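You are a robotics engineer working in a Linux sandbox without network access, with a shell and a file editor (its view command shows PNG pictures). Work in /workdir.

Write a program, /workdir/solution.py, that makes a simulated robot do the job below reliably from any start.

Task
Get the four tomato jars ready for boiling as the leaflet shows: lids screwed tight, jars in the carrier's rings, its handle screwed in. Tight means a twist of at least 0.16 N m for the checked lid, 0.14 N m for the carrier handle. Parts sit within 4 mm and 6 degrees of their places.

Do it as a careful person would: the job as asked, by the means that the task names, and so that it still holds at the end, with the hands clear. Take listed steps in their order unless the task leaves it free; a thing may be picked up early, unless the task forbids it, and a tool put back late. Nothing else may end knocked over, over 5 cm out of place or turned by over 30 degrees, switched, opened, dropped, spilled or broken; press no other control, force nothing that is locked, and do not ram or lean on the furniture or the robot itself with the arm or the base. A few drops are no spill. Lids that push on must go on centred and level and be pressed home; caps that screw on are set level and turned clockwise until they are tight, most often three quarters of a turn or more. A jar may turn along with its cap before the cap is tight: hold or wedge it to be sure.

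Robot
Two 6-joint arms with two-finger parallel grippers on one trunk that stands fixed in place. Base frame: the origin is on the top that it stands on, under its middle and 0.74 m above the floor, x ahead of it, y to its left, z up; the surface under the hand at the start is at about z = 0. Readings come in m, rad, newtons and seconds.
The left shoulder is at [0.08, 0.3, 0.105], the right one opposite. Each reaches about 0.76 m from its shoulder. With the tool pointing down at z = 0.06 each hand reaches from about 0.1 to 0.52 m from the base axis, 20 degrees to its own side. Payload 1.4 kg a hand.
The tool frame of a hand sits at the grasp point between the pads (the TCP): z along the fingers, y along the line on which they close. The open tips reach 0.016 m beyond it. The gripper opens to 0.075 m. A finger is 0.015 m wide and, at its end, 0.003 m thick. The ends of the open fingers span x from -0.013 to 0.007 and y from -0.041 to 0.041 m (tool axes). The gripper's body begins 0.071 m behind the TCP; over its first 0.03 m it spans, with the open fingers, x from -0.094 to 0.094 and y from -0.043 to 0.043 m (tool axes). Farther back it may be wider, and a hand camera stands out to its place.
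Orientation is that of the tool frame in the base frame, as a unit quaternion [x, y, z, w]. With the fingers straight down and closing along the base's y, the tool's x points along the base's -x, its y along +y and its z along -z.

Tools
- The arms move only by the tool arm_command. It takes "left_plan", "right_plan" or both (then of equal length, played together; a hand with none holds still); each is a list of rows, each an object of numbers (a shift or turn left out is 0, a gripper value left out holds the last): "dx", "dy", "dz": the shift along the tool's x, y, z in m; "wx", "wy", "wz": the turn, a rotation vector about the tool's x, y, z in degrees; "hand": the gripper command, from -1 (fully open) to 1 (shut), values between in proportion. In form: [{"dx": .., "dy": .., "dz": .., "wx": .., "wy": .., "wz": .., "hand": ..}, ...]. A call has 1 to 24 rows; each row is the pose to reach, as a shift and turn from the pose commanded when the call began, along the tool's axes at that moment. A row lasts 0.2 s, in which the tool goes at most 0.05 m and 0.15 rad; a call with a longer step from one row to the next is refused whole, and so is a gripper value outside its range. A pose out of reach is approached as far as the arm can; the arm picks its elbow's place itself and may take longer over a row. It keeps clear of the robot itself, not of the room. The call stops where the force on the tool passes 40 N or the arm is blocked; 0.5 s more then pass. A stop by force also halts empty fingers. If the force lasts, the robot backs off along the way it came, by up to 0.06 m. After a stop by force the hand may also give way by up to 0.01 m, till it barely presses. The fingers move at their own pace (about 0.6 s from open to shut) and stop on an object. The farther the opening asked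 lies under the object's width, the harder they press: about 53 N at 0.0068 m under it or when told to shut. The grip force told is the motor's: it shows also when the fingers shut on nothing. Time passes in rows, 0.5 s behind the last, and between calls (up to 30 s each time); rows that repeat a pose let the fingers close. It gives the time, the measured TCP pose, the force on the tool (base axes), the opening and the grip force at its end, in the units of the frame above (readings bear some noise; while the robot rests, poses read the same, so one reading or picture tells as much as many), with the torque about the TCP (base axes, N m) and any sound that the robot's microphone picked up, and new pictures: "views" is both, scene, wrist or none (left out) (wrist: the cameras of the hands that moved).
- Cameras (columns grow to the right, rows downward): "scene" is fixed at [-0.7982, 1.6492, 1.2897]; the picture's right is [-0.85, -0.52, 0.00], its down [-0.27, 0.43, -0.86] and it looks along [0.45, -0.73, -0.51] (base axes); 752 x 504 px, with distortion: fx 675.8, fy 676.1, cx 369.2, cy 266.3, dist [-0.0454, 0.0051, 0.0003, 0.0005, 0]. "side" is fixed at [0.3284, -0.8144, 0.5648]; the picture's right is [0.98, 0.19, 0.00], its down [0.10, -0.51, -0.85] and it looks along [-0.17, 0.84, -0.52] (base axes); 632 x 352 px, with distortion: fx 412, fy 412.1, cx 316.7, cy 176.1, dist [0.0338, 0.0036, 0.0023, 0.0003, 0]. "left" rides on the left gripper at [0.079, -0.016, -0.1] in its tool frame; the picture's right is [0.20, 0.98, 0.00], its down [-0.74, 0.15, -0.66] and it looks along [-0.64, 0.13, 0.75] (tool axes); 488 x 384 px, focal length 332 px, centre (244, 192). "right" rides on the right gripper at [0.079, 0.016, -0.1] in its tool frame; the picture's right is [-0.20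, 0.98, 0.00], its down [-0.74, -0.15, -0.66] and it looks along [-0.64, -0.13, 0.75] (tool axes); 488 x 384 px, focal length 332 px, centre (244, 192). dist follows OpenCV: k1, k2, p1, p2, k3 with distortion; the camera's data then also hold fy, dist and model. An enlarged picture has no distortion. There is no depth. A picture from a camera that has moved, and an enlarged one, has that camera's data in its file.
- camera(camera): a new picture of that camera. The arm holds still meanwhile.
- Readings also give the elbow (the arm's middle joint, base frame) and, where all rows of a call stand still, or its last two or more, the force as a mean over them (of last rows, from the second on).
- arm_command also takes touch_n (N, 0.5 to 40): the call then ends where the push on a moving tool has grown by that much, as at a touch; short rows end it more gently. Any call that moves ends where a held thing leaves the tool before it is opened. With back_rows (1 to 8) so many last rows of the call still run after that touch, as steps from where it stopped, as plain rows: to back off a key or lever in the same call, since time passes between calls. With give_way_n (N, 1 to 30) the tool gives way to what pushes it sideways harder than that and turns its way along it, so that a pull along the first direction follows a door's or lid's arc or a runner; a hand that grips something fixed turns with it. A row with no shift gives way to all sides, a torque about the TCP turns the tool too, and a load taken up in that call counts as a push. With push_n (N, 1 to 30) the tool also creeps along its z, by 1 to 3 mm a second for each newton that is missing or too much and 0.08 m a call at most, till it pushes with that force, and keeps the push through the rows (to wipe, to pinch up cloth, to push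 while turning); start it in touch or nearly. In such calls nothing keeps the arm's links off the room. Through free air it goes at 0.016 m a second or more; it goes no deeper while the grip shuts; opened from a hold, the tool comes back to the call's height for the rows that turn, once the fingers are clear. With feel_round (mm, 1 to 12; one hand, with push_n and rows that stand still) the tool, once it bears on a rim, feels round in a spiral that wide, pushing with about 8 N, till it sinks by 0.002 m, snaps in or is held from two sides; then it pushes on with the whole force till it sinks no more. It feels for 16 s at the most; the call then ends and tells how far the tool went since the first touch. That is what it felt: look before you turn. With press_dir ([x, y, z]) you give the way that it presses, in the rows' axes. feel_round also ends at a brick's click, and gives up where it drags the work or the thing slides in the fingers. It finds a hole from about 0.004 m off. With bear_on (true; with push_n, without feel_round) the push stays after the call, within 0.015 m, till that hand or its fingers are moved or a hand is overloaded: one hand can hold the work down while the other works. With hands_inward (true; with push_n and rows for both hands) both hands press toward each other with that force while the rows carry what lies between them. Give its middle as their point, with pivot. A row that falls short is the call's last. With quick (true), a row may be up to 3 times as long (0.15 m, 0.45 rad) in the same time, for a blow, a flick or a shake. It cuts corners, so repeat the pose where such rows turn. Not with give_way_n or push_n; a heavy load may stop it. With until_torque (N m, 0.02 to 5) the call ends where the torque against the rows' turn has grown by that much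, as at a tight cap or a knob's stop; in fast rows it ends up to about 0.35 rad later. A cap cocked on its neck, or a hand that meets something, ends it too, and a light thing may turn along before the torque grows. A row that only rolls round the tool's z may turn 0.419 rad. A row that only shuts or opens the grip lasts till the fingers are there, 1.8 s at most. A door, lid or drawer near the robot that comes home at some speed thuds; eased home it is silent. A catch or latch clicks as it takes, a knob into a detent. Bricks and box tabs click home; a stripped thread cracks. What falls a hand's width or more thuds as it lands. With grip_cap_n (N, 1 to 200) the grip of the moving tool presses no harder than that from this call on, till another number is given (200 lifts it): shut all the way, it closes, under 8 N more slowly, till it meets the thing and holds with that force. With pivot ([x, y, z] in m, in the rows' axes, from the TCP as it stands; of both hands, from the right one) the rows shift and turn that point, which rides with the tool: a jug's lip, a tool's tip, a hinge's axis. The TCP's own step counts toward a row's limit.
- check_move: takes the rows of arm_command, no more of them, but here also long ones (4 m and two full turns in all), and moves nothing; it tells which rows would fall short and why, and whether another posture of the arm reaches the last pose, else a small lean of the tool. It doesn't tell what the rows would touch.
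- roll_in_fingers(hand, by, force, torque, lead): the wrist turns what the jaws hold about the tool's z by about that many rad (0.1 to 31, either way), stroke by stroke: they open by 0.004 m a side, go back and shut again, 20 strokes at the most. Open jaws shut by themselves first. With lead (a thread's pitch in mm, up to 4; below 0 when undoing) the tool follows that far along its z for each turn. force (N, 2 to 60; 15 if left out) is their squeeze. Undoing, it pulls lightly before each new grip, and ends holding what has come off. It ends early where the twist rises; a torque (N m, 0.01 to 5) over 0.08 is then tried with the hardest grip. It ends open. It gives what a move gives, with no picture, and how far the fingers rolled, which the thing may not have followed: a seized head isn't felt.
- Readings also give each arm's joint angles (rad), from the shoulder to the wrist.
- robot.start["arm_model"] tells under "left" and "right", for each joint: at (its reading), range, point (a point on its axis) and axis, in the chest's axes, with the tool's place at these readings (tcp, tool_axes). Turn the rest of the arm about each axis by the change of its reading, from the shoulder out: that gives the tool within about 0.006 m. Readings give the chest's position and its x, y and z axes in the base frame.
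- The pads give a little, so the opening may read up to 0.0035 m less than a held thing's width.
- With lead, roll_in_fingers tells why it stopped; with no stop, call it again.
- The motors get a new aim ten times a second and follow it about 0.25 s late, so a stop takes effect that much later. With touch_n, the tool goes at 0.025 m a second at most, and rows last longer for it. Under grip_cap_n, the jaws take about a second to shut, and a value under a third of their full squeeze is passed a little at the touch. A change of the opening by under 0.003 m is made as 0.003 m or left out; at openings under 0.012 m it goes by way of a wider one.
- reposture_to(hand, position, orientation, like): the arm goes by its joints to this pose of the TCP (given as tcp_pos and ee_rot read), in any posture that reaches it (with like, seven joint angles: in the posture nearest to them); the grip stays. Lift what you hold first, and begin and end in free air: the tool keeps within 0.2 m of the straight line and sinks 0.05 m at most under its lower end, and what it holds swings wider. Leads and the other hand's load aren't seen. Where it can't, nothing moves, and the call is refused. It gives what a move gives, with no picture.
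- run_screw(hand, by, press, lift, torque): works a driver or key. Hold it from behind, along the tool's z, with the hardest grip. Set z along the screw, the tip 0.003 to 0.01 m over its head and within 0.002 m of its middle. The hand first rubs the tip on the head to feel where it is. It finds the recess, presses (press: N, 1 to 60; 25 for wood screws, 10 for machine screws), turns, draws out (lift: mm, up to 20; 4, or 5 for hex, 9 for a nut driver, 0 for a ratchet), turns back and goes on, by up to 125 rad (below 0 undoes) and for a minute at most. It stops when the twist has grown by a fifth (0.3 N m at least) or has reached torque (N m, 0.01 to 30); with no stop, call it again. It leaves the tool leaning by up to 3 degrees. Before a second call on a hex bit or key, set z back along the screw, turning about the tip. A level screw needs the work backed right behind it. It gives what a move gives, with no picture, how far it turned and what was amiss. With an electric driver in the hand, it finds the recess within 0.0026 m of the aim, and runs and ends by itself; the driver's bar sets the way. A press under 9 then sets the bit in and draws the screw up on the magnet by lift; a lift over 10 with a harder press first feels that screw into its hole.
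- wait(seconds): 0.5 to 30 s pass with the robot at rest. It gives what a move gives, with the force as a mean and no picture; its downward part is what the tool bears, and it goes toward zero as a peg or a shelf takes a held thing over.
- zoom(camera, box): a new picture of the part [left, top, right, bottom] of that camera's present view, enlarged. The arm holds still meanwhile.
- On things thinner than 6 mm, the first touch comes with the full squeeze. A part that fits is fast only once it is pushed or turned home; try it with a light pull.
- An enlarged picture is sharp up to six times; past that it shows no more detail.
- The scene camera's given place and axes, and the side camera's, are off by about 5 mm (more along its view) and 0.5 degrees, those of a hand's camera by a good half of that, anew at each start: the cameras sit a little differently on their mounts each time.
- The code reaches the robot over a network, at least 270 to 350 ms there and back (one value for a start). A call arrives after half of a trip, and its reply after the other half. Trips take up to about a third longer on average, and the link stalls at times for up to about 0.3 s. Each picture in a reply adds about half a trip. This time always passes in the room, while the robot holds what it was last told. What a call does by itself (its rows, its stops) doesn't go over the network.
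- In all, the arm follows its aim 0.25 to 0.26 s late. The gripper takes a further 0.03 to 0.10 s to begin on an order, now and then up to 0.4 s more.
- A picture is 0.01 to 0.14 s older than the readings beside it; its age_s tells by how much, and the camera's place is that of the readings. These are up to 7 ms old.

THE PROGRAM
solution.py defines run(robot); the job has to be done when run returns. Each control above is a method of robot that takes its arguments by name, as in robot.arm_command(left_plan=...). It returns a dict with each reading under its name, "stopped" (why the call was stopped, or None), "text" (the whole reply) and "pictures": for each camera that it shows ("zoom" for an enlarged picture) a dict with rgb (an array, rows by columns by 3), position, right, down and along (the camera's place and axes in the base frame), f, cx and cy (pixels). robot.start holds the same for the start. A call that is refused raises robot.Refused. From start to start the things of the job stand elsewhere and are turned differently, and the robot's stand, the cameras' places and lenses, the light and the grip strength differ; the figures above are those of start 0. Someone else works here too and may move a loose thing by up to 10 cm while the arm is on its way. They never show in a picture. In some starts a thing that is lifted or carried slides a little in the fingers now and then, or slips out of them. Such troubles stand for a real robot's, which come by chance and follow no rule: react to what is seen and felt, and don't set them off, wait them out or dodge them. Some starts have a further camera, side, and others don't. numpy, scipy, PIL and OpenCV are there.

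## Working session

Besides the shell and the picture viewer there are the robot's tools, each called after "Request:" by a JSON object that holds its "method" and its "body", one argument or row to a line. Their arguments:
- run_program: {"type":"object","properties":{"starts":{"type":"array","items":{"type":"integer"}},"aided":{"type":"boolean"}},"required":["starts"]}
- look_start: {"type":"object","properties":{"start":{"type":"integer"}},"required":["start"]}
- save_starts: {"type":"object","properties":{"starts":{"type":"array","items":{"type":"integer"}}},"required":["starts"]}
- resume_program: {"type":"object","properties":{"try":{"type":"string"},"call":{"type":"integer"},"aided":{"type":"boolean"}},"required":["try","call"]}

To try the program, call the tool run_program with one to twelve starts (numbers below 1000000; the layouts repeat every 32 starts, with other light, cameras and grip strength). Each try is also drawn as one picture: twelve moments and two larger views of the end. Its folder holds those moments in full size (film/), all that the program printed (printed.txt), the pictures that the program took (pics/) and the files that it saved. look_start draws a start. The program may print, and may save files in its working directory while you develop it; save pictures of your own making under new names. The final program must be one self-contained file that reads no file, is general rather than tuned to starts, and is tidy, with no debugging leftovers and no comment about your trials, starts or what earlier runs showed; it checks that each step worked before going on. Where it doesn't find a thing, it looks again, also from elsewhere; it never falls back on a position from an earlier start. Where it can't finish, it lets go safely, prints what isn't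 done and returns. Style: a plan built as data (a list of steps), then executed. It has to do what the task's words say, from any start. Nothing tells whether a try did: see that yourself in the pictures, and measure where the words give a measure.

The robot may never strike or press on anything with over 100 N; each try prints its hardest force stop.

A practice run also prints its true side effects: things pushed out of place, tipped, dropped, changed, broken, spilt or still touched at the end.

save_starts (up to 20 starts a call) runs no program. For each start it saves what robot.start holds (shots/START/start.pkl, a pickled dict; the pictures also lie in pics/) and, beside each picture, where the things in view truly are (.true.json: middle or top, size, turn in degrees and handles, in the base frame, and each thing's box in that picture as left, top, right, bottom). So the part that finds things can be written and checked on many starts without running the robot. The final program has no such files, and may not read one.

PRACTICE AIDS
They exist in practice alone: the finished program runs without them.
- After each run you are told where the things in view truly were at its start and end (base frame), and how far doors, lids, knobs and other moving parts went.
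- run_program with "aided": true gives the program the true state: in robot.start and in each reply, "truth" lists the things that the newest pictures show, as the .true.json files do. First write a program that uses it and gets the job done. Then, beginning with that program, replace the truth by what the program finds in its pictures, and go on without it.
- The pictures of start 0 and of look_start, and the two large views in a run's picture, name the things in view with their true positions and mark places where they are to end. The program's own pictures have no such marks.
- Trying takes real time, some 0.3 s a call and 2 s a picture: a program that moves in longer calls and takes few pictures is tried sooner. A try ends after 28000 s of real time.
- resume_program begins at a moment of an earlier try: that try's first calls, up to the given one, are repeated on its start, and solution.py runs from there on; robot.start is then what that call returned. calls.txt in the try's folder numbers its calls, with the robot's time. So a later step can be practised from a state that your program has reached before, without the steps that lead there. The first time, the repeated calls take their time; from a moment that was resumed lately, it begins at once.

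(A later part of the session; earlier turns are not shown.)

```bash
cd /workdir && cat src/e_see.py
```

```text
from d_calib import *  # DEV
# ---------------------------------------------------------------------------
# Colours
# ---------------------------------------------------------------------------


def ramp(value, zero, one):
    return np.clip((value - zero) / (one - zero), 0, 1)


def white_of(views):
    """A camera's colour cast, from the paper, the steel and the table's wood in its pictures."""
    pixels = np.vstack([view.rgb[::4, ::4].reshape(-1, 3) for view in views]).astype(float)
    pixels = pixels[(pixels.max(1) < 250) & (pixels.min(1) > 25)]
    blue = pixels[:, 2] / pixels.sum(1) * (pixels.min(1) > 110)
    white = np.array([1.04, 1.02, 0.94])
    if (blue > 0.28).sum() > 500:
        white = np.median(pixels[blue > np.percentile(blue[blue > 0.28], 40)], 0)
    r, g, b = (pixels / white).T
    wood = 3 * g - 2 * b - r > 0.05 * (r + g + b)
    if wood.sum() > 500:
        white[1] /= np.clip(np.percentile(((r + b) / (2 * g))[wood], 70), 0.95, 1.05)
    return white / white.mean()


class Tones:
    """How red, how like wood and how dark a view is at given pixels, and whether these are in sight."""

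    def __init__(self, view, pixels):
        flat = pixels.reshape(-1, pixels.shape[-2], 2)
        colour = sample(view.rgb, flat).reshape(pixels.shape[:-1] + (3,)) / view.arm.white.astype(np.float32)
        r, g, b = np.moveaxis(colour, -1, 0)
        total = r + g + b + 25
        self.red, self.wood = (r - 2 * g + b) / total, (3 * g - 2 * b - r) / total
        self.dark = np.log((3 * np.percentile(view.rgb[::16, ::16], 70) + 25) / total)
        self.free = sample(view.free, flat).reshape(total.shape) > 250


def plain(tones):
    return ramp(tones.wood, 0.075, 0.015)


def checked(tones):
    return ramp(tones.wood, 0.13, 0.02)


def tomato(tones):
    return ramp(tones.red, 0.0, 0.4)


def behind_glass(tones):
    return ramp(tones.wood, 0.05, -0.1)


def dark(tones):
    return ramp(tones.dark, 0.5, 1.3)


def black(tones):
    return (ramp(tones.wood, 0.09, 0.03) + dark(tones)) / 2


# ---------------------------------------------------------------------------
# Fitting outlines. A model lists cylinders along z: radius, low, high, colour.
# Without length it is a disc; with low above high, a disc sunk under a rim.
# ---------------------------------------------------------------------------

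LID_TOP = [(0.0249, LID_H / 2, LID_H / 2, checked)]
JAR_TOP = [(0.0212, JAR_H / 2, 0.0345, tomato)]
JAR_SIDE = [(0.024, -0.036, 0.024, behind_glass), (0.021, 0.024, 0.036, behind_glass)]
# Bare steel mirrors the table along its edges, so it looks thinner than it is.
HANDLE_SIDE = [(0.0152, 0.044, 0.068, black), (0.0033, -0.048, 0.040, plain), (0.0098, -0.069, -0.0525, plain)]
KNOB_TOP = [(0.0152, 0.044, 0.068, dark)]
STUD_END = [(0.003, PLATE_H - STUD_TOP, -0.0012, None), (0.002, 0, 0, None)]
SOCKET_END = [(0.0119, 0, 0.0147, None), (0.0119, 0.0147, 0.0147, None), (ROD_R, 0.02, 0.04, None)]


def outline(model, eye):
    """For each cylinder, the points of its outline from the eye, and the outline's direction there."""
    across = np.cross(Z, CIRCLE)
    for k, (radius, low, high, _) in enumerate(model):
        side = CIRCLE @ eye > radius
        if low >= high:
            shown = np.abs(CIRCLE @ eye - radius) * radius * (eye[2] - low) > (low - high) * norm(eye[:2]) ** 2 / 2
            shown &= eye[2] - low > 0.2 * norm(eye)
            yield (radius * CIRCLE + np.where(side, low, high)[:, None] * Z)[shown], across[shown]
            continue
        tops, bottoms = side != (eye[2] > high), side != (eye[2] < low)
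        step = 1 if radius > 0.02 else 2
        points = [(radius * CIRCLE[tops] + high * Z)[::step], (radius * CIRCLE[bottoms] + low * Z)[::step]]
        along = [across[tops][::step], across[bottoms][::step]]
        if norm(eye[:2]) > 1.2 * radius:
            heights = np.arange(low + 0.002, high, 0.004)[:, None] * Z
            for sign in (1, -1):
                a = np.arctan2(eye[1], eye[0]) + sign * np.arccos(radius / norm(eye[:2]))
                points.append(radius * rot(2, a)[:, 0] + heights)
                along.append(np.tile(Z, (len(heights), 1)))
        points, along = np.vstack(points), np.vstack(along)
        shown = np.ones(len(points), bool)
        rays = points[:, None] + unit(eye - points)[:, None] * np.arange(-0.15, 0.15, 0.003)[:, None]
        for other in model[:k] + model[k + 1:]:
            shown &= cylinder(pose(), *other[:3])(rays).min(1) > 0.001
        yield points[shown], along[shown]


def edges(view, model, T, shift, within):
    """Outline points in sight, their outward normals in the picture, how far out the edge lies, and if one does."""
    eye = apply(inv(T), view.T[:3, 3])
    scale = view.f / norm(eye)
    step = max(0.0004 * scale, 0.5)
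    half = int(max(within * scale, 1.5) / step + 1)
    offsets = np.arange(-half - 3, half + 3) * step + step / 2
    found = []
    for (points, along), (_, low, high, colour) in zip(outline(model, eye), model):
        if not len(points):
            continue
        pixels = view.project(apply(T, points))
        ways = unit(view.project(apply(T, points + 1e-4 * along)) - pixels)
        normals = ways[:, ::-1] * [1, -1]
        normals *= np.sign(((pixels - view.project(apply(T, (low + high) / 2 * Z))) * normals).sum(1))[:, None]
        lines = pixels[:, None] + shift[:2] + normals[:, None] * (offsets[:, None] + shift[2])
        tones = Tones(view, lines + ways[:, None] * np.array([-2, 0, 2])[:, None, None, None] * step)
        profile = colour(tones).mean(0)
        drop = ndimage.correlate1d(profile, np.array([2, 3, 3, -3, -3, -2]) / 8, axis=1)[:, 3:-2]
        drop *= ndimage.minimum_filter1d(tones.free.all(0), 6, axis=1)[:, 3:-2]
        at = np.clip((drop * (1 - 0.4 * np.linspace(-1, 1, 2 * half + 1) ** 2)).argmax(1), 1, 2 * half - 1)
        before, peak, after = (drop[np.arange(len(at)), at + k] for k in (-1, 0, 1))
        fine = np.clip((after - before) / np.maximum(4 * peak - 2 * before - 2 * after, 1e-3), -1, 1)
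        sight = tones.free[1, :, half:half + 6].all(1)
        found.append([part[sight] for part in (points, normals, (at - half + fine) * step, peak > 0.2)])
    return [np.concatenate(parts) for parts in zip(*found)] or [np.zeros((0, 3)), np.zeros((0, 2)), np.zeros(0), np.zeros(0, bool)]


def fit_outline(model, guess, views, spread, within=0.012, trust_last=False):
    """The pose whose outline best fits the edges in the views, with a share of fitting points for each view.

    spread is how far the guess may be off: level, in height, in heading (rad) and in slope (rad)."""
    T, shifts = guess, np.zeros((len(views), 3))
    level_axis = np.cross(Z, guess[:3, 2])
    axes = guess[:3, :3] if norm(level_axis) < 0.5 else frame(Z, guess[:3, 2])[:3, :3]
    moves = np.zeros((5, 6))
    moves[:3, :3], moves[3:, 3:] = np.diag(np.array(spread)[[0, 0, 1]]), (axes[:, :2] * spread[2:]).T
    loose = np.reshape([[0.003 * view.f, 0.003 * view.f, 0.35] for view in views], (-1, 3))
    if trust_last:
        loose[-1, :2] *= 0.1
    x = np.zeros(5 + loose.size)

    def posed(x):
        move = x[..., :5] @ moves
        return pose(guess[:3, 3] + move[..., :3], twist(move)[..., :3, :3] @ guess[:3, :3])
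    for within in np.maximum(within * np.array([1, 0.7, 0.45, 0.3, 0.2, 0.1, 0.1]), 0.002):
        rows, gaps, doubts, shares = [np.zeros((0, len(x)))], [[]], [[]], []
        nearby = posed(x[:5] + 1e-3 * np.eye(5))
        for k, view in enumerate(views):
            points, normals, gap, hit = edges(view, model, T, shifts[k], within)
            scale = view.f / norm(view.T[:3, 3] - T[:3, 3])
            shares.append(((hit & (np.abs(gap) < max(0.0012 * scale, 1.0))).sum(), len(hit)))
            change = view.project(apply(nearby, points[hit])) - view.project(apply(T, points[hit]))
            J = np.zeros((hit.sum(), len(x)))
            J[:, :5] = (change * normals[hit]).sum(-1).T / 1e-3
            J[:, 5 + 3 * k:8 + 3 * k] = np.column_stack([normals, np.ones(len(hit))])[hit] * loose[k]
            rows.append(J)
            gaps.append(gap[hit])
            doubts.append(np.full(hit.sum(), np.hypot(0.7, max(0.0005, within / 5) * scale)))
        J, gap, doubt = np.vstack(rows), np.concatenate(gaps), np.concatenate(doubts)
        step = np.zeros(len(x))
        for _ in range(5):
            weight = 1 / (doubt ** 2 + (gap - J @ step) ** 2)
            step = np.linalg.solve(J.T * weight @ J + np.eye(len(x)), J.T @ (weight * gap) - x)
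        x += step
        T, shifts = posed(x), x[5:].reshape(-1, 3) * loose
    return T, np.reshape(shares, (-1, 2))


def match_edges(view, model, near, reach, before=None):
    """Where, level with a near place, an upright model lies best on a picture's edges, and how well (up to 1).

    Edges that an earlier picture from the same place shows too do not count."""
    scale = view.f / norm(view.T[:3, 3] - near)

    def slopes(view):
        light = cv2.GaussianBlur(np.log(view.rgb.astype(np.float32).mean(-1) + 40), (0, 0), 0.0002 * scale)
        return np.dstack(np.gradient(light)[::-1]) * np.float32(0.001 * scale)
    slope = slopes(view)
    if before is not None:
        slope *= np.minimum(norm(slope - slopes(before)) / (norm(slope) + 1e-3), 1)[..., None]
    for step in (reach / 40, 0.00003):
        parts = [part for body in model for part in outline([body], view.T[:3, 3] - near)]
        points, along = (np.vstack(rows) for rows in zip(*parts))
        ways = unit(view.project(near + points + 1e-4 * along) - view.project(near + points))
        places = chart(near, 40 * step, step, near[2]).reshape(-1, 3)
        there = sample(slope, view.project(places[:, None] + points))
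        strength = np.abs((there * ways[:, ::-1] * [1, -1]).sum(-1)) - np.abs((there * ways).sum(-1))
        score = (strength / (norm(there) + 0.15)).mean(1)
        near = places[score.argmax()]
    return near, score.max()
```

```bash
cd /workdir && cat src/f_find.py src/g_cell.py
```

```text
from e_see import *  # DEV
# ---------------------------------------------------------------------------
# The kinds of parts, and finding them in pictures from above
# ---------------------------------------------------------------------------


class Kind:
    """Parts of one kind: how many, their weight (kg), and their shape as cylinders and as spheres."""

    def __init__(self, name, count, weight, body, spheres):
        self.name, self.count, self.weight, self.body = name, count, weight, body
        self.spheres = np.array(spheres, float)
        self.radius = max(radius for radius, _, _ in body)
        self.half = max(high for _, _, high in body)


JAR = Kind("jar", 4, 0.25, [(JAR_R, -JAR_H / 2, JAR_H / 2)],
           [(0, 0, z, 0.029) for z in (-0.013, 0.013)] + [(*(0.018 * p + z * Z), 0.012) for p in CIRCLE[::8] for z in (-0.031, 0.031)])
LID = Kind("lid", 4, 0.0, [(LID_R, -LID_H / 2, LID_H / 2)], [(*(0.018 * p), 0.011) for p in [0 * Z, *CIRCLE[::6]]])
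HANDLE = Kind("handle", 1, 0.08, [(KNOB_R, HANDLE_L / 2 - KNOB_L, HANDLE_L / 2), (ROD_R, -HANDLE_L / 2, HANDLE_L / 2),
                                  (SOCKET_R, -HANDLE_L / 2, SOCKET_L - HANDLE_L / 2)],
              [(0, 0, -0.06, 0.015), (0, 0, 0.055, 0.019)] + [(0, 0, z, 0.009) for z in (-0.036, -0.014, 0.008, 0.028)])


class Thing:
    """A part, with its middle and axis: toward a jar's mouth, a lid's top, the handle's knob."""

    def __init__(self, kind, T, views=()):
        self.kind, self.T, self.views = kind, T, list(views)
        self.seat = None
        self.turned, self.down, self.tight, self.mouth_seen = 0.0, False, False, False
        self.missed_at = None

    @property
    def at(self):
        return self.T[:3, 3]

    @property
    def upright(self):
        return self.T[2, 2] > 0.8

    @property
    def model(self):
        lying, standing = {JAR: (JAR_SIDE, JAR_TOP), LID: (LID_TOP, LID_TOP), HANDLE: (HANDLE_SIDE, KNOB_TOP)}[self.kind]
        return standing if self.upright else lying

    def spheres(self):
        return np.column_stack([apply(self.T, self.kind.spheres[:, :3]), self.kind.spheres[:, 3]])

    def shapes(self):
        return [cylinder(self.T, *part) for part in self.kind.body]

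    def gap_to(self, other):
        """The distance from its axis to another thing's surface."""
        axis = apply(self.T, np.linspace(-1, 1, 7)[:, None] * max(self.kind.half - 0.015, 0) * Z)
        return min(shape(axis).min() for shape in other.shapes())

    def in_sight(self, view):
        """The share of its outline that a view could show."""
        eye = apply(inv(self.T), view.T[:3, 3])
        points = apply(self.T, np.vstack([part for part, _ in outline(self.model, eye)]))
        return (sample(view.free, view.project(points)[None]) > 250).mean() if len(points) > 10 else 0.0

    def colouring(self, view):
        """How red and how dark its middle is in a view (the handle's knob); None if hidden."""
        radius, low, high, _ = self.model[0]
        eye = apply(inv(self.T), view.T[:3, 3])
        face = frame((low + high) / 2 * Z, eye if low < high else Z)
        tones = Tones(view, view.project(apply(self.T @ face, radius * CIRCLE * np.array([0.2, 0.45, 0.7])[:, None, None])))
        if tones.free.mean() < 0.3:
            return None
        red = tones.red[tones.free]
        return red.mean(), np.percentile(red, 15), np.median(tones.dark[tones.free]), plain(tones)[tones.free].mean()

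    def looks_right(self, view):
        seen = self.colouring(view)
        if seen is None:
            return False
        red, least_red, dark, bare = seen
        if self.kind is JAR:
            return least_red > 0.12 and red > 0.17 if self.upright else red > 0.045 and dark > -0.15
        if self.kind is LID:
            return bare > 0.7 and least_red < 0.1 and (red > 0.025 or dark < -0.1)
        return red < 0.05 and dark > 0.45


CELL = 0.003
CORNER = np.array([-0.06, -0.63])


class Chart:
    """The table from above at one height, merged from several views."""

    def __init__(self, views, height):
        x, y = np.meshgrid(CORNER[0] + CELL * np.arange(230), CORNER[1] + CELL * np.arange(440))
        self.points = np.stack([x, y, np.full_like(x, height)], -1)
        sums = np.zeros((6,) + x.shape, np.float32)
        for view in views:
            tones = Tones(view, view.project(self.points))
            way = view.T[:3, 3] - self.points
            weight = tones.free * way[..., 2] ** 2 / norm(way) ** 4
            board = ramp(tones.red, -0.012, -0.035) * ramp(tones.wood, 0.26, 0.2)
            for total, value in zip(sums, [plain(tones), ramp(tones.red, 0.02, 0.1), ramp(tones.red, 0.12, 0.25),
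                                           ramp(tones.dark, 0.5, 1.1), board, 1]):
                total += weight * value
        self.plain, self.reddish, self.red, self.dark, self.board = sums[:5] / (sums[5] + 0.05)
        self.known = sums[5] > 0.5

    def best(self, terms, headings, size):
        """For each cell the best score over the headings, and that heading.

        A term is a layer, a factor and a test of points in a template's frame; it adds the layer's mean there."""
        local = chart((0, 0), (size // CELL + 0.5) * CELL, CELL, 0.0) + [CELL / 2, CELL / 2, 0]
        score, heading = np.full(self.plain.shape, -9.0), np.zeros(self.plain.shape)
        for a in headings:
            x, y, _ = np.moveaxis(local @ rot(2, a), -1, 0)
            total = 0
            for layer, factor, test in terms:
                kernel = test(x, y).astype(np.float32)
                total = total + cv2.filter2D(layer, -1, factor * kernel / kernel.sum(), borderType=cv2.BORDER_CONSTANT)
            heading[total > score] = a
            score = np.maximum(score, total)
        return score, heading

    def search(self, terms, headings, size, least, apart, allowed=True, most=8):
        """Level poses of the best matches."""
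        score, heading = self.best(terms, headings, size)
        cells = list(zip(*peaks(score * allowed, int(apart / CELL) * 2 + 1, least)))[:most]
        return [pose(self.points[cell], rot(2, heading[cell])) for cell in cells]


def within_disc(inner, outer, at=0.0):
    return lambda x, y: (np.hypot(x - at, y) >= inner) & (np.hypot(x - at, y) < outer)


def within_box(half_x, half_y, at=0.0, band=None):
    def test(x, y):
        beyond = np.maximum(np.abs(x - at) - half_x, np.abs(y) - half_y)
        return beyond < 0 if band is None else (beyond > 0.002) & (beyond < band)
    return test


def find_leaflet(views):
    """The middle of the leaflet's front foot edge."""
    table = Chart(views, 0.0)
    paper = table.plain * (1 - table.dark)
    terms = [(paper, 1, within_box(0.009, 0.21, 0.009)), (paper, -0.7, within_box(0.006, 0.21, -0.006)),
             (paper, -0.3, lambda x, y: (np.abs(x - 0.006) < 0.009) & (np.abs(np.abs(y) - 0.225) < 0.015))]
    found = table.search(terms, rad(np.arange(-8, 9, 1)), 0.245, 0.35, 0.1, table.points[..., 0] > 0.35)
    return found[0] if found else None


def find_boards(views):
    table = Chart(views, BOARD_H)
    layer = np.maximum(table.board, table.plain * 0.5).astype(np.float32) - 0.5 * table.known.astype(np.float32)
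    terms = [(layer, 1, within_box(*BOARD_HALF)), (layer, -0.6, within_box(*BOARD_HALF, band=0.014)),
             (layer, 0.3, within_box(*(BOARD_HALF - 0.014), band=0.014))]
    return [laid_flat(T) for T in table.search(terms, rad(np.arange(-90, 90, 3)), 0.19, 0.13, 0.1, most=2)]


def find_trivet(views):
    table = Chart(views, TRIVET_H)
    iron = table.plain * ramp(table.dark, 0, 0.3)
    terms = [(iron, 1, within_box(0.02, TRIVET_HALF, 0.02)), (iron, -0.6, within_box(0.007, TRIVET_HALF, -0.007)),
             (iron, -0.4, lambda x, y: (np.abs(x - 0.02) < 0.02) & (np.abs(np.abs(y) - TRIVET_HALF - 0.007) < 0.007))]
    found = table.search(terms, [0], 0.1, 0.45, 0.1, table.points[..., 0] > 0.35, most=1)
    return [laid_flat(T) for T in found]


def find_full_carrier(views, like):
    """The carrier's pose by the tops of its four jars, turned much like before; None if they don't show."""
    tops = Chart(views, 0.087)
    layer = ramp(cv2.blur(tops.reddish, (5, 5)), 0, 0.3)
    terms = [(layer, factor, lambda x, y, test=test: test(np.abs(x) - RINGS[0, 0], np.abs(y) - RINGS[0, 1]))
             for factor, test in ((1, within_disc(0, 0.02)), (-0.7, within_disc(0.033, 0.04)))]
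    headings = np.arctan2(like[1, 0], like[0, 0]) + rad(np.arange(-24, 25, 3))
    found = tops.search(terms, headings, 0.09, 0.45, 0.1, norm(tops.points - like[:3, 3]) < 0.18, 1)
    return laid_flat(found[0]) if found else None


def candidates(views, allowed):
    """Things that the views may show, where a test of points allows them."""
    low, high = Chart(views, 0.022), Chart(views, 0.083)
    area = allowed(low.points)
    terms = [(high.red, 1, within_disc(0, 0.017)), (high.red, -0.5, within_disc(0.027, 0.036))]
    found = [Thing(JAR, pose([*T[:2, 3], 0.047])) for T in high.search(terms, [0], 0.04, 0.35, 0.025, area)]

    body = low.reddish * np.maximum(low.plain, 0.3)
    terms = [(body, 1, within_box(0.032, 0.02)), (body, -0.8, within_box(0.039, 0.027, band=0.012))]
    found += [Thing(JAR, frame([*T[:2, 3], 0.03], T[:3, 0]))
              for T in low.search(terms, rad(np.arange(0, 180, 10)), 0.07, 0.35, 0.035, area, 10)]

    face = low.plain * (1 - low.dark) * (0.6 + 0.4 * ramp(cv2.blur(low.reddish, (5, 5)), 0, 0.3))
    terms = [(face, 1, within_disc(0, 0.021)), (face, -0.8, within_disc(0.029, 0.038))]
    found += [Thing(LID, pose([*T[:2, 3], 0.014])) for T in low.search(terms, [0], 0.04, 0.25, 0.03, area, 12)]

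    steel = low.plain * (1 - low.reddish)
    terms = [(steel * low.dark, 0.5, within_disc(0, 0.011, 0.056)), (steel * low.dark, -0.5, within_disc(0.021, 0.028, 0.056)),
             (steel, 0.5, within_box(0.052, 0.003, -0.012)), (steel, -0.5, within_box(0.04, 0.008, -0.005, 0.008)),
             (steel, 0.15, within_disc(0, 0.009, -0.06))]
    return found + [Thing(HANDLE, frame([*T[:2, 3], 0.02], T[:3, 0]))
                    for T in low.search(terms, rad(np.arange(0, 360, 5)), 0.09, 0.2, 0.03, area, 4)]


def refit(thing, views, spread=None, within=0.012, trust_last=False):
    """Fit a thing to the views that could show it; returns those that do, and their share."""
    if spread is None:
        spread = [0.015, 0.006] + ([0.005, 0.005] if thing.kind is JAR and thing.upright else [0.25, 0.25])
    sight = [thing.in_sight(view) for view in views]
    views = [view for view, share in zip(views, sight) if share > 0.35]
    thing.T, counts = fit_outline(thing.model, thing.T, views, spread, within, trust_last)
    shares = counts[:, 0] / np.maximum(counts[:, 1], 1)
    good = [(view, share) for view, share in zip(views, shares)
            if share > (0.5 if thing.upright and thing.kind is not HANDLE else 0.3) and thing.looks_right(view)]
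    return [view for view, _ in good], sum(share for _, share in good) / (len(views) + 0.5)


def follow_up(thing, views, spread=None, within=0.006):
    """Move a thing to where the last of these views shows it; tells whether that one does."""
    guess = Thing(thing.kind, thing.T)
    shown = views[-1] in refit(guess, views, spread, within, True)[0]
    if shown:
        thing.T = guess.T
    return shown
from f_find import *  # DEV
def trace(*words): pass  # DEV
# ---------------------------------------------------------------------------
# What is known of the table, and moving and looking about over it
# ---------------------------------------------------------------------------

PARK = np.array([-0.9, -0.6, 1.7, 1.45, 1.57, 0])
SURVEY = np.array([[-1.33, -0.68, 1.97, 1.41, 1.83, -1.48], [-0.56, -0.57, 1.98, 1.42, 2.14, -1.89],
                   [-1.22, -0.18, 1.71, 1.39, 0.71, 1.70], [-1.07, -0.67, 2.19, 1.27, 1.20, 1.86],
                   [-1.01, -0.58, 1.83, 1.33, 1.09, 1.33], [-0.08, -0.79, 2.16, 1.43, 1.20, 1.80],
                   [0.21, -0.20, 1.36, 1.43, 1.18, 1.78], [0.32, -0.32, 1.69, 1.43, 1.10, 1.72],
                   [0.43, 0.21, 1.35, 1.44, 0.75, 1.77], [0.60, -0.66, 1.91, 1.30, 1.57, 1.60],
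                   [0.93, -0.39, 1.70, 1.20, 1.45, 1.90]])
BODY = np.array([[*foot(hand)[:2], z, 0.042] for hand in SIDE for z in (0.02, 0.06, 0.1)] + [[0, 0, 0.03, 0.055]]
                + [[-0.28 * z, 0, 0.06 + z, 0.045] for z in np.arange(0, 0.3, 0.05)])
SKIM = 0.005  # flat supports count as this much lower, since fingertips have to come close to them


def robot_spheres(hand, q, width):
    centres, radii = arm_spheres(hand, q)
    tool = hand_spheres(hand, width)
    return np.column_stack([np.r_[centres, apply(forward(hand, q), tool[:, :3])], np.r_[radii, tool[:, 3]]])


class Cell:
    def __init__(self, robot):
        self.arms = [Arm(robot, hand) for hand in SIDE]
        self.carrier = self.leaflet = self.rings = None
        self.boards, self.trivets, self.things, self.misses = [], [], [], []
        self.mapped, self.surveys = False, 0
        self.rng = np.random.default_rng(0)

    def other(self, arm):
        return self.arms[arm is self.arms[0]]

    def nearer_arm(self, point):
        return min(self.arms, key=lambda arm: norm(point - foot(arm.hand)))

    def loose(self, kind):
        return [thing for thing in self.things if thing.kind is kind and thing.seat is None]

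    def seated(self, kind, seat):
        return next((thing for thing in self.things if thing.kind is kind and thing.seat == seat), None)

    def empty_rings(self):
        return self.rings[[self.seated(JAR, k) is None for k in range(len(RINGS))]]

    def move_carrier(self, carrier):
        for thing in self.things:
            if thing.seat is not None:
                thing.T = pose(apply(carrier @ inv(self.carrier), thing.at))
        self.carrier = carrier

    def carrier_in(self, view):
        """The carrier's pose as the holes of its empty rings show it, and how many more of them show than fail to."""
        for thing in self.things:
            view.hide(thing.spheres())
        carrier, hits, misses = track_carrier(view, self.carrier, self.empty_rings())
        return carrier, hits - misses

    @contextlib.contextmanager
    def risking(self, T):
        """Remember a tool pose if the work there goes wrong."""
        try:
            yield
        except Trouble:
            self.misses.append(T)
            raise

    def bad_luck(self, T):
        """A cost for tool poses like those at which something went wrong."""
        return sum(3 * ramp(norm(T[:, :3, 3] - miss[:3, 3]), 0.03, 0.01) * ramp(norm((T - miss)[:, :3, :2]).sum(1), 0.8, 0.3)
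                   for miss in self.misses) + np.zeros(len(T))

    def supports(self):
        return [level(-SKIM)] + [box(T, [*-BOARD_HALF, -0.1], [*BOARD_HALF, BOARD_H - SKIM]) for T in self.boards]

    def obstacles(self, skip=()):
        front, half = (pose(0.44 * X), 0.4) if self.leaflet is None else (self.leaflet, 0.22)
        shapes = MAST + [box(front @ pose(-0.003 * X, rot(1, 0.45)), [0, -half, -0.1], [0.3, half, 0.3])]
        shapes += [box(T, [0, -TRIVET_HALF, 0], [0.18, TRIVET_HALF, TRIVET_H]) for T in self.trivets]
        shapes += [cylinder(T @ pose(PEG_AT * X), 0.003, 0, 0.022) for T in self.boards if T[1, 3] < self.carrier[1, 3]]
        if self.carrier is not None:
            shapes += [cylinder(self.carrier, PLATE_R, -0.1, PLATE_H - SKIM)]
            shapes += [cylinder(self.carrier @ pose(ring), RING_R - 0.002, 0, RING_TOP - 0.002) for ring in RINGS]
        return shapes + [shape for thing in self.things if thing not in skip for shape in thing.shapes()]

    def shapes(self, arm, skip=(), parked=False):
        """All that an arm has to keep clear of; until the table is mapped, that is the whole height of a jar."""
        other = self.other(arm)
        spheres = robot_spheres(other.hand, PARK if parked else other.q, other.width)
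        spheres[3:13, 3] += 0.02
        shapes = [balls(spheres), cylinder(pose(foot(other.hand)), 0.065, -0.1, 0.04)]
        if not self.mapped:
            shapes.append(lambda p: np.maximum(p[..., 2] - 0.1, 0.135 - norm(p[..., :2] - foot(arm.hand)[:2])))
        return shapes + self.supports() + self.obstacles([*skip, arm.held and arm.held.thing])

    def go(self, arm, goal, width=None, margin=0.022):
        """Move an arm, with what it holds, to these joint angles; an empty hand goes to this width."""
        width = None if arm.held else width
        if np.abs(arm.q - goal).max() < 0.02 and width is None:
            return
        load = arm.held.grip.carrying(arm.held.thing.kind) if arm.held else NOTHING
        space = Space(arm, self.shapes(arm) + [level(0.012)], max(arm.width, width or 0), load)
        for margin in margin + np.array([0, 0.02, 0.04]):
            way = space.route(arm.q, goal, margin, self.rng) or space.route(arm.q, goal, 0.01, self.rng)
            if way and arm.follow(way, grip=None if width is None else 1 - 2 * width / OPENING):
                return
        raise Trouble(f"found no free way for the {arm.hand} arm")

    def park(self, arm):
        if np.abs(arm.q - PARK).max() > 0.15:
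            self.go(arm, PARK, OPENING)

    def view(self, arm, at=None, radius=0.0):
        view = arm.look(at, radius)
        other = self.other(arm)
        view.hide(np.vstack([BODY, robot_spheres(arm.hand, arm.q, arm.width)[8:13], robot_spheres(other.hand, other.q, other.width)]))
        return view

    def viewpoints(self, arm, point, distances, slants):
        """Joint angles from which the camera has a point in the free part of its picture, and its places."""
        round_ = rad(np.arange(0, 360, 15))
        side, slant, distance, roll = grid(round_, slants, distances, round_)
        cameras = pose(point) @ turn(2, side) @ turn(1, np.pi - slant) @ pose(-distance[:, None] * Z) @ turn(2, roll - side)
        q, slack = arm.reach(cameras @ turn(0, -0.25) @ inv(arm.mount))
        return q[slack > 0.06], cameras[slack > 0.06, :3, 3]

    def vantage(self, arm, point, top, distances, slants, shapes, screens, dislike=lambda ways: 0):
        """Joint angles, clear of the shapes, from which to see a point, with no screen before its top; or None."""
        q, eyes = self.viewpoints(arm, point, distances, slants)
        if arm.held or not len(q):
            return None
        sight = top + unit(eyes - top)[:, None] * np.arange(0.03, min(distances), 0.015)[:, None]
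        cost = norm((q - arm.q) * [1, 1, 1, 0.7, 0.7, 0.4]) + 8 * norm(eyes - point) + dislike(unit(eyes - point))
        cost += 10 * ramp(np.minimum.reduce([shape(sight).min(1) for shape in screens]), 0.025, 0) ** 2
        space = Space(arm, shapes + [level(0.03)])
        for part in np.array_split(q[np.argsort(cost + self.rng.uniform(0, 0.2, len(q)))], len(q) // 200 + 1):
            free = part[space.clearance(part) > 0.02]
            if len(free):
                return free[0]
        return None

    def look_at(self, arm, thing, dislike=lambda ways: 0, slants=(0.15, 0.35, 0.55), wide=False):
        """A picture of a thing, by this arm if it can; dislike rates the directions from the thing to the camera."""
        top = thing.at + thing.upright * thing.kind.half * Z
        below = [other for other in self.things if other is thing or other.seat is not None and other.seat == thing.seat]
        screens = self.obstacles(below) + [cylinder(pose(foot(hand)), 0.045, -0.1, 0.04) for hand in SIDE]
        for arm, distances in itertools.product((arm, self.other(arm)), [(0.28, 0.31) if wide else (0.19, 0.24, 0.3), (0.33, 0.38)]):
            q = self.vantage(arm, thing.at, top, distances, slants, self.shapes(arm, parked=True), screens, dislike)
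            if q is not None:
                self.park(self.other(arm))
                self.go(arm, q, OPENING)
                return self.view(arm, None if wide else thing.at, thing.kind.half + 0.05)
        raise Trouble(f"found no place from which to see the {thing.kind.name}")

    def inspect(self, arm, thing, tries=2):
        """Fit a thing to close pictures from two sides; tells whether it is there."""
        views, good = [], []
        telling = np.eye(3) if thing.upright else thing.T[:3, :2]
        while len(good) < 2 and len(views) < tries + len(good):
            seen = np.reshape([view.T[:3, 3] - thing.at for view in views], (-1, 1, 3)) @ telling
            views.append(self.look_at(arm, thing, lambda ways: 4 * ramp(angle(ways @ telling, seen), 0.6, 0.2).sum(0)))
            if len(views) > 1:
                guess = Thing(thing.kind, thing.T)
                good, score = refit(guess, views)
                trace("inspect", guess, len(views), len(good), round(score, 2))  # DEV
        if len(good) < 2:
            return False
        thing.T, thing.views = guess.T, good
        if thing.kind is JAR and not thing.upright and not thing.mouth_seen:
            self.find_mouth(arm, thing)
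        return True

    def find_mouth(self, arm, jar):
        """Look at one end of a lying jar: the tomato shows bright only through its mouth."""
        axis = jar.T[:3, 2]
        view = self.look_at(arm, jar, lambda ways: 8 * ramp(np.abs(ways @ axis), 0.7, 0.4), (0.55, 0.75, 0.95))
        facing = unit(view.T[:3, 3] - jar.at) @ axis
        if abs(facing) < 0.45:
            return
        axis = axis * np.sign(facing)
        end = apply(frame(jar.at, axis), CIRCLE * np.array([0.004, 0.008, 0.012])[:, None, None] + 0.036 * Z)
        red = np.percentile(Tones(view, view.project(end)).red, 60)
        jar.T, jar.mouth_seen = frame(jar.at, axis if red > 0.25 else -axis), True
        jar.views = refit(jar, jar.views + [view], within=0.008)[0]
        trace("mouth", jar, round(float(red), 2), round(float(unit(view.T[:3, 3] - jar.at) @ axis), 2))  # DEV

    def survey(self, shaken=0.0):
        """Pictures of the whole table from both arms; shaken moves the places that they are taken from."""
        views, self.surveys = [], self.surveys + 1
        for arm in self.arms:
            self.park(self.other(arm))
            space = Space(arm, self.shapes(arm))
            for q in np.clip(SURVEY + self.rng.normal(0, shaken, SURVEY.shape), Q_MIN + 0.08, Q_MAX - 0.08):
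                if space.clearance(q)[0] > 0.015:
                    self.go(arm, q, OPENING, 0.03)
                    views.append(self.view(arm))
        return views

    def calibrate_arms(self, sightings):
        """Show each camera the empty carrier in many more postures, and fit the arms' errors."""
        centre, taken = self.carrier[:3, 3], []
        for arm in self.arms[::-1]:
            self.park(self.other(arm))
            q = self.viewpoints(arm, centre, (0.27, 0.32, 0.38), (0.1, 0.3, 0.5, 0.65))[0]
            q = q[Space(arm, self.shapes(arm)).clearance(q) > 0.03]
            chosen, apart = [], q[:, 5] + 9
            while len(chosen) < min(8, len(q)):
                chosen.append(q[apart.argmax()])
                apart = np.minimum(apart, norm((q - chosen[-1]) * [1, 1, 1, 1, 1, 0.5]))
            for goal in sorted(chosen, key=lambda q: -q[5]):
                self.go(arm, goal, margin=0.025)
                taken += filter(None, [sight_carrier(self.view(arm, centre, 0.115), centre)])
        self.carrier, agreeing = calibrate(self.arms, sightings + taken, self.carrier)
        trace("calibrated", len(sightings), len(taken), len(agreeing))  # DEV
        if min(sum(sighting.view.arm is arm for sighting in agreeing) for arm in self.arms) < 4:
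            raise Trouble("saw the carrier too seldom to calibrate the arms")
        if len(agreeing) < len(sightings + taken) - 2:
            raise Trouble("the pictures of the carrier do not agree")

    def take_stock(self, views, likely):
        """Find the loose parts anew, also at likely places; doubtful ones get a close look. Tells whether all are known."""
        def allowed(points):
            local = apply(inv(self.leaflet), points.reshape(-1, 3)).reshape(points.shape)
            return ((local[..., 0] < 0) | (np.abs(local[..., 1]) > 0.23)) & (points[..., 0] < 0.6)

        def wanted(thing):
            return (sum(other.kind is thing.kind for other in self.things) < thing.kind.count
                    and all(thing.gap_to(other) > 0.4 * min(thing.kind.radius, thing.kind.half) for other in self.things))
        self.things = [thing for thing in self.things if thing.seat is not None]
        found = [(refit(thing, views)[1], thing) for thing in candidates(views, allowed) + [Thing(*pair) for pair in likely]]
        for score, thing in sorted(found, key=lambda pair: -pair[0]):
            if score > 0.1 and wanted(thing) and (score > 0.55 or self.inspect(self.nearer_arm(thing.at), thing) and wanted(thing)):
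                self.things.append(thing)
                trace("found", thing, round(score, 2))  # DEV
        return len(self.things) == JAR.count + LID.count + HANDLE.count
```

```bash
cd /workdir && cat src/h_plan.py
```

```text
from g_cell import *  # DEV
# ---------------------------------------------------------------------------
# Grips, and choosing which arm takes a part how, and where to
# ---------------------------------------------------------------------------


class Grip:
    """The tool's pose on a part, up to a turn about the part's axis, with its cost at any place and at a seat."""

    def __init__(self, lean, height, depth, width, back, cost=0.0, seat_cost=np.inf, play=0.016):
        self.T = pose(height * Z) @ turn(1, np.pi - rad(lean)) @ pose([0.003, 0, -depth])
        self.height, self.width, self.back, self.cost, self.seat_cost = height, width, back, cost, seat_cost
        self.opening = width + play

    def carrying(self, kind):
        return np.column_stack([apply(inv(self.T), kind.spheres[:, :3]), kind.spheres[:, 3]])

    def as_it_lies(self, T):
        """This grip on a part seen at T in the tool's frame; the pads centre it between them."""
        axis = T[:3, 2] * [1, 0, 1]
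        middle = apply(T, self.height * Z) * [1, 0, 1] - self.height * unit(axis)
        grip = copy.copy(self)
        grip.T = inv(pose(middle, rot(1, np.arctan2(axis[0], axis[2]))))
        return grip


class Held:
    def __init__(self, thing, grip):
        self.thing, self.grip = thing, grip


GRIPS = {
    JAR: [Grip(lean, 0.014, 0, 2 * JAR_R, 0.06, abs(lean) / 200, (lean / 32) ** 2) for lean in (0, 10, -10, 20, -20, 30, 38, 45)]
    + [Grip(lean, 0.008, 0, 2 * JAR_R, 0.055, 0.25) for lean in (-35, 50, 55, 60, -48, -55)]
    + [Grip(sign * lean, 0, 0, 2 * JAR_R, 0.055, 0.1) for lean in (70, 90, 110, 125, 135) for sign in (1, -1)],
    LID: [Grip(lean, 0.008 * abs(np.sin(rad(lean))), 0.0125, 2 * LID_R, 0.035, (lean / 45) ** 2, (lean / 26) ** 2)
          for lean in (0, 10, -10, 20, -20, 30, -30, 40, -38)],
    HANDLE: [Grip(lean, 0.057, 0.005, 2 * KNOB_R, 0.04, 0.1, 0.0) for lean in (48, 56, 64, 72, 80, 90, -48, -56)]
    + [Grip(sign * lean, 0.012, 0.009, 2 * ROD_R, 0.04, 0.1) for lean in (55, 72, 90, 108, 125) for sign in (1, -1)],
}
CRAMPED_GRIPS = {
    JAR: [Grip(lean, 0.018, 0, 2 * JAR_R, 0.06, 0.8, (lean / 32) ** 2, 0.009) for lean in range(-30, 50, 10)]
    + [Grip(sign * lean, height, depth, 2 * JAR_R, 0.05, 0.6 + 20 * abs(height), play=0.01) for sign in (1, -1)
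       for lean in (50, 60, 75, 90, 105, 120, 130) for height in (-0.02, -0.01, 0, 0.01, 0.017) for depth in (0, 0.008)],
    LID: [Grip(lean, 0.008 * abs(np.sin(rad(lean))), 0.0135, 2 * LID_R, 0.03, 0.8 + (lean / 45) ** 2, (lean / 26) ** 2, 0.008)
          for lean in range(-40, 45, 5)],
    HANDLE: [Grip(sign * lean, height, 0.01, 2 * ROD_R, 0.04, 0.6, play=0.012)
             for sign in (1, -1) for lean in (50, 70, 90, 110, 130) for height in (-0.025, -0.005, 0.025)],
}
# Grips for turning, and for holding a jar still in its ring with fingertips that reach just past its axis.
LID_TURNS = [Grip(lean, 0.002, 0.0112, 2 * LID_R, 0.025, (lean / 40) ** 2, play=0.012)
             for lean in (0, 8, -8, 15, -15, 22, 30, -30, 38, 45, 52)]
KNOB_TURNS = [Grip(lean, 0.058, 0.004, 2 * KNOB_R, 0.03, (lean / 30) ** 2) for lean in (0, 10, 20, 30, 40, 50)]
PINCHES = [Grip(lean, height - short / np.tan(rad(abs(lean))), TIP + short / np.sin(rad(abs(lean))), 2 * JAR_R, 0.035,
                (66 - abs(lean)) / 50 + (lean > 0) + cost, play=0.009)
           for lean in (-38, -45, -52, -59, -66, 52, 59, 66) for height in (-0.007, 0.002, 0.01, 0.015)
           for past, cost in ((0.006, 0), (0.002, 2), (-0.002, 6)) for short in [0.01 * np.cos(rad(lean)) - past]]
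AROUND = turn(2, rad(np.arange(0, 360, 7.5)))
LIFT = 0.04
RELAY_COST = 2.0


def lifted(T, by):
    """Poses higher by this much; close to an arm's foot, whose shoulder overhangs, also farther from it."""
    away = (T[..., :3, 3] - np.where(T[..., 1:2, 3] > 0, foot("left"), foot("right"))) * [1, 1, 0]
    return pose(by * Z + np.minimum(by, LIFT) * ramp(norm(away), 0.15, 0.12)[..., None] * unit(away)) @ T


def holds(cell, arm, thing, places, grip, rise=LIFT):
    """For each place of a part, the best tool pose of a grip and its cost.

    The open hand has to get there along its fingers, and the part has to be able to rise from there.
    A plan keeps some room to spare, since the part will not sit in the fingers quite as planned."""
    least_slack, least_clear = (0.01, 0.001) if arm.held else (0.035, 0.004)
    T = (places[:, None] @ AROUND @ grip.T).reshape(-1, 4, 4)
    cost = np.where((T[:, 2, 2] < 0.1) & (np.abs(T[:, 2, 1]) < 0.45), grip.cost + 2 * np.abs(T[:, 2, 1]) ** 2, np.inf)
    shapes = cell.shapes(arm, [thing], parked=True)
    empty, loaded = Space(arm, shapes, grip.opening), Space(arm, shapes, grip.width, grip.carrying(thing.kind))
    stages = [(T, empty), (backed(T, grip.back), empty), (lifted(T, rise), loaded)]
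    for poses, _ in stages:
        live = np.isfinite(cost)
        slack = arm.reach(poses[live])[1]
        cost[live] += np.where(slack > least_slack, 0.15 * ramp(slack, 0.25, 0.03), np.inf)
    for poses, space in stages:
        live = np.isfinite(cost)
        if live.any():
            clear = space.clearance(inverse(arm.hand, poses[live])[0])
            cost[live] += np.where(clear > least_clear, 0.65 * ramp(clear, 0.014, 0.001), np.inf)
    cost = (cost + cell.bad_luck(T)).reshape(len(places), -1)
    best = cost.argmin(1) + len(AROUND) * np.arange(len(places))
    return T[best], cost.min(1)


def free_places(cell, thing, upright, most):
    """Poses at which a part could rest on the table or a board, well clear of all else."""
    kind = thing.kind
    sides = [T[1, 3] for T in cell.boards] + [cell.carrier[1, 3]]
    x, y, heading = grid(np.arange(0.12, 0.45, 0.025), np.arange(min(sides) - 0.08, max(sides) + 0.08, 0.025),
                         [0] if upright else rad(np.arange(0, 360, 20)))
    height = kind.half if upright else (kind.body[0][0] + kind.body[-1][0]) / 2
    slope = 0 if upright else np.pi / 2 - (kind.body[0][0] - kind.body[-1][0]) / (1.6 * kind.half)
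    T = pose(np.column_stack([x, y, np.full(len(x), height)])) @ turn(2, heading) @ turn(1, slope)
    centres, radii = apply(T, kind.spheres[:, :3]), kind.spheres[:, 3]
    shapes = cell.obstacles([thing]) + [cylinder(pose(foot(hand)), 0.09, -0.2, 0) for hand in SIDE]
    shapes.append(cylinder(cell.carrier, PLATE_R + 0.01, 0, 0.2))
    good = np.minimum.reduce([(shape(centres) - radii).min(1) for shape in shapes]) > 0.015
    for board in cell.boards:
        outside = box(board, [*-BOARD_HALF, -1], [*BOARD_HALF, 1])(centres)
        on = (outside + radii).max(1) < -0.003
        good &= on | ((outside - radii).min(1) > 0.01)
        T[on, 2, 3] += BOARD_H
    return cell.rng.permutation(T[good])[:most]


def first_move(cell, thing, goals, rise=LIFT, seat=True):
    """The cheapest way to bring a part to one of the goals, putting it down twice at most on the way.

    Returns its cost, and the arm, grip and place of its first move; the place is None for a goal."""
    def costs(ways, places, rise=LIFT):
        return np.array([holds(cell, arm, thing, places, grip, rise)[1] for arm, grip in ways]).T
    ways = list(itertools.product(cell.arms, GRIPS[thing.kind]))
    start = costs(ways, thing.T[None])[0]
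    if start.min() > 0.7:
        more = list(itertools.product(cell.arms, CRAMPED_GRIPS[thing.kind]))
        cramped = costs(more, thing.T[None])[0]
        keep = [k for k in np.argsort(cramped)[:10] if np.isfinite(cramped[k])]
        ways, start = ways + [more[k] for k in keep], np.r_[start, cramped[keep]]
    end = costs(ways, goals, rise).min(0) + [grip.seat_cost if seat else 0 for _, grip in ways]
    direct = start + end + 2 * RELAY_COST * (seat and thing.kind is JAR and not thing.upright)
    best = direct.min(), *ways[direct.argmin()], None
    places, table = np.zeros((0, 4, 4)), np.zeros((0, len(ways)))
    useful = [k for k in range(len(ways)) if np.isfinite(min(start[k], end[k]))]
    for upright, most, enough in ((True, 60, 1.4 * RELAY_COST), (False, 150, 2.4 * RELAY_COST)):
        if best[0] < enough or thing.kind is (HANDLE if upright else LID) or np.isinf(max(start.min(), end.min())):
            continue
        more = free_places(cell, thing, upright, most)
        if not len(more):
            continue
        part = np.full((len(more), len(ways)), np.inf)
        tried = range(len(ways)) if thing.kind is JAR and not thing.upright else useful
        part[:, tried] = costs([ways[k] for k in tried], more)
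        places, table = np.r_[places, more], np.r_[table, part]
        onward = (table + end).min(1) + RELAY_COST
        onward = np.minimum(onward, (table + (table + onward[:, None]).min(0)).min(1) + RELAY_COST)
        total = start + table + onward[:, None]
        place, way = np.unravel_index(total.argmin(), total.shape)
        if total.min() < best[0]:
            best = total.min(), *ways[way], places[place]
    return best


class Round:
    """The poses of one arm in one grip all round an upright part, clockwise, with their clearance."""
    STEP = np.pi / 32

    def __init__(self, cell, thing, arm, grip):
        self.arm, self.grip = arm, grip
        self.T = pose(thing.at) @ turn(2, -self.STEP * np.arange(64)) @ grip.T
        stack = [other for other in cell.things if other.seat == thing.seat]
        space = Space(arm, cell.shapes(arm, stack, parked=True), grip.opening)
        self.q, clear = zip(space.rate(raised(self.T, -0.003), 0.04), space.rate(backed(self.T, grip.back), 0.02))
        self.clear, self.cost = np.minimum(*clear), grip.cost + cell.bad_luck(self.T)

    def best_stroke(self, enough, other=None):
        """The cost of its handiest stroke, clear of the other arm's shape, and its arm, grip, first pose and length."""
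        clear, live = self.clear.copy(), self.clear > 0.004
        if other is not None and live.any():
            space = Space(self.arm, [other], self.grip.opening)
            clear[live] = np.minimum(clear[live], np.minimum(*(space.clearance(q[live]) for q in self.q)) + 0.005)
        ahead = clear[(np.arange(64)[:, None] + np.arange(enough + 1)) % 64]
        usable = np.cumprod(ahead > 0.004, 1)
        steps = usable.sum(1) - 1
        cramped = 2 * (usable * ramp(ahead, 0.014, 0.004)).sum(1) / np.maximum(steps + 1, 1)
        cost = np.where(steps > 2, 2 * enough / np.maximum(steps, 1) - 2, np.inf) + self.cost + cramped
        return cost.min(), (self.arm, self.grip, self.T[cost.argmin()], steps[cost.argmin()] * self.STEP)


def plan_strokes(cell, thing, grips):
    """The arm, grip, first pose and length (rad) of the strokes with which to screw a part down."""
    cost, strokes = min((Round(cell, thing, arm, grip).best_stroke(22) for arm in cell.arms for grip in grips),
                        key=lambda pair: pair[0])
    if np.isinf(cost):
        raise Trouble(f"no arm has room to turn the {thing.kind.name}")
    return strokes


def plan_held_strokes(cell, lid, jar):
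    """The arm, grip and pose with which to hold a jar still, and the strokes of the other arm on its lid."""
    pinches = [(around.cost[k] + ramp(around.clear[k], 0.012, 0.003), around, k)
               for around in (Round(cell, jar, arm, grip) for arm in cell.arms for grip in PINCHES)
               for k in np.nonzero(around.clear > 0.003)[0]]
    turns = [Round(cell, lid, arm, grip) for arm in cell.arms for grip in LID_TURNS]
    least, best = np.inf, None
    for cost, pinch, k in sorted(pinches, key=lambda entry: entry[0]):
        if cost > least - 0.3:
            break
        other = balls(robot_spheres(pinch.arm.hand, inverse(pinch.arm.hand, pinch.T[k])[0], pinch.grip.opening))
        for around in turns:
            if around.arm is not pinch.arm and cost + around.grip.cost < least:
                more, strokes = around.best_stroke(6, other)
                if cost + more < least:
                    least, best = cost + more, ((pinch.arm, pinch.grip, pinch.T[k]), strokes)
    if best is None:
        raise Trouble("the hands have no room to hold the jar and turn its lid")
    trace("turning", round(least, 2), len(pinches))  # DEV
    return best
```

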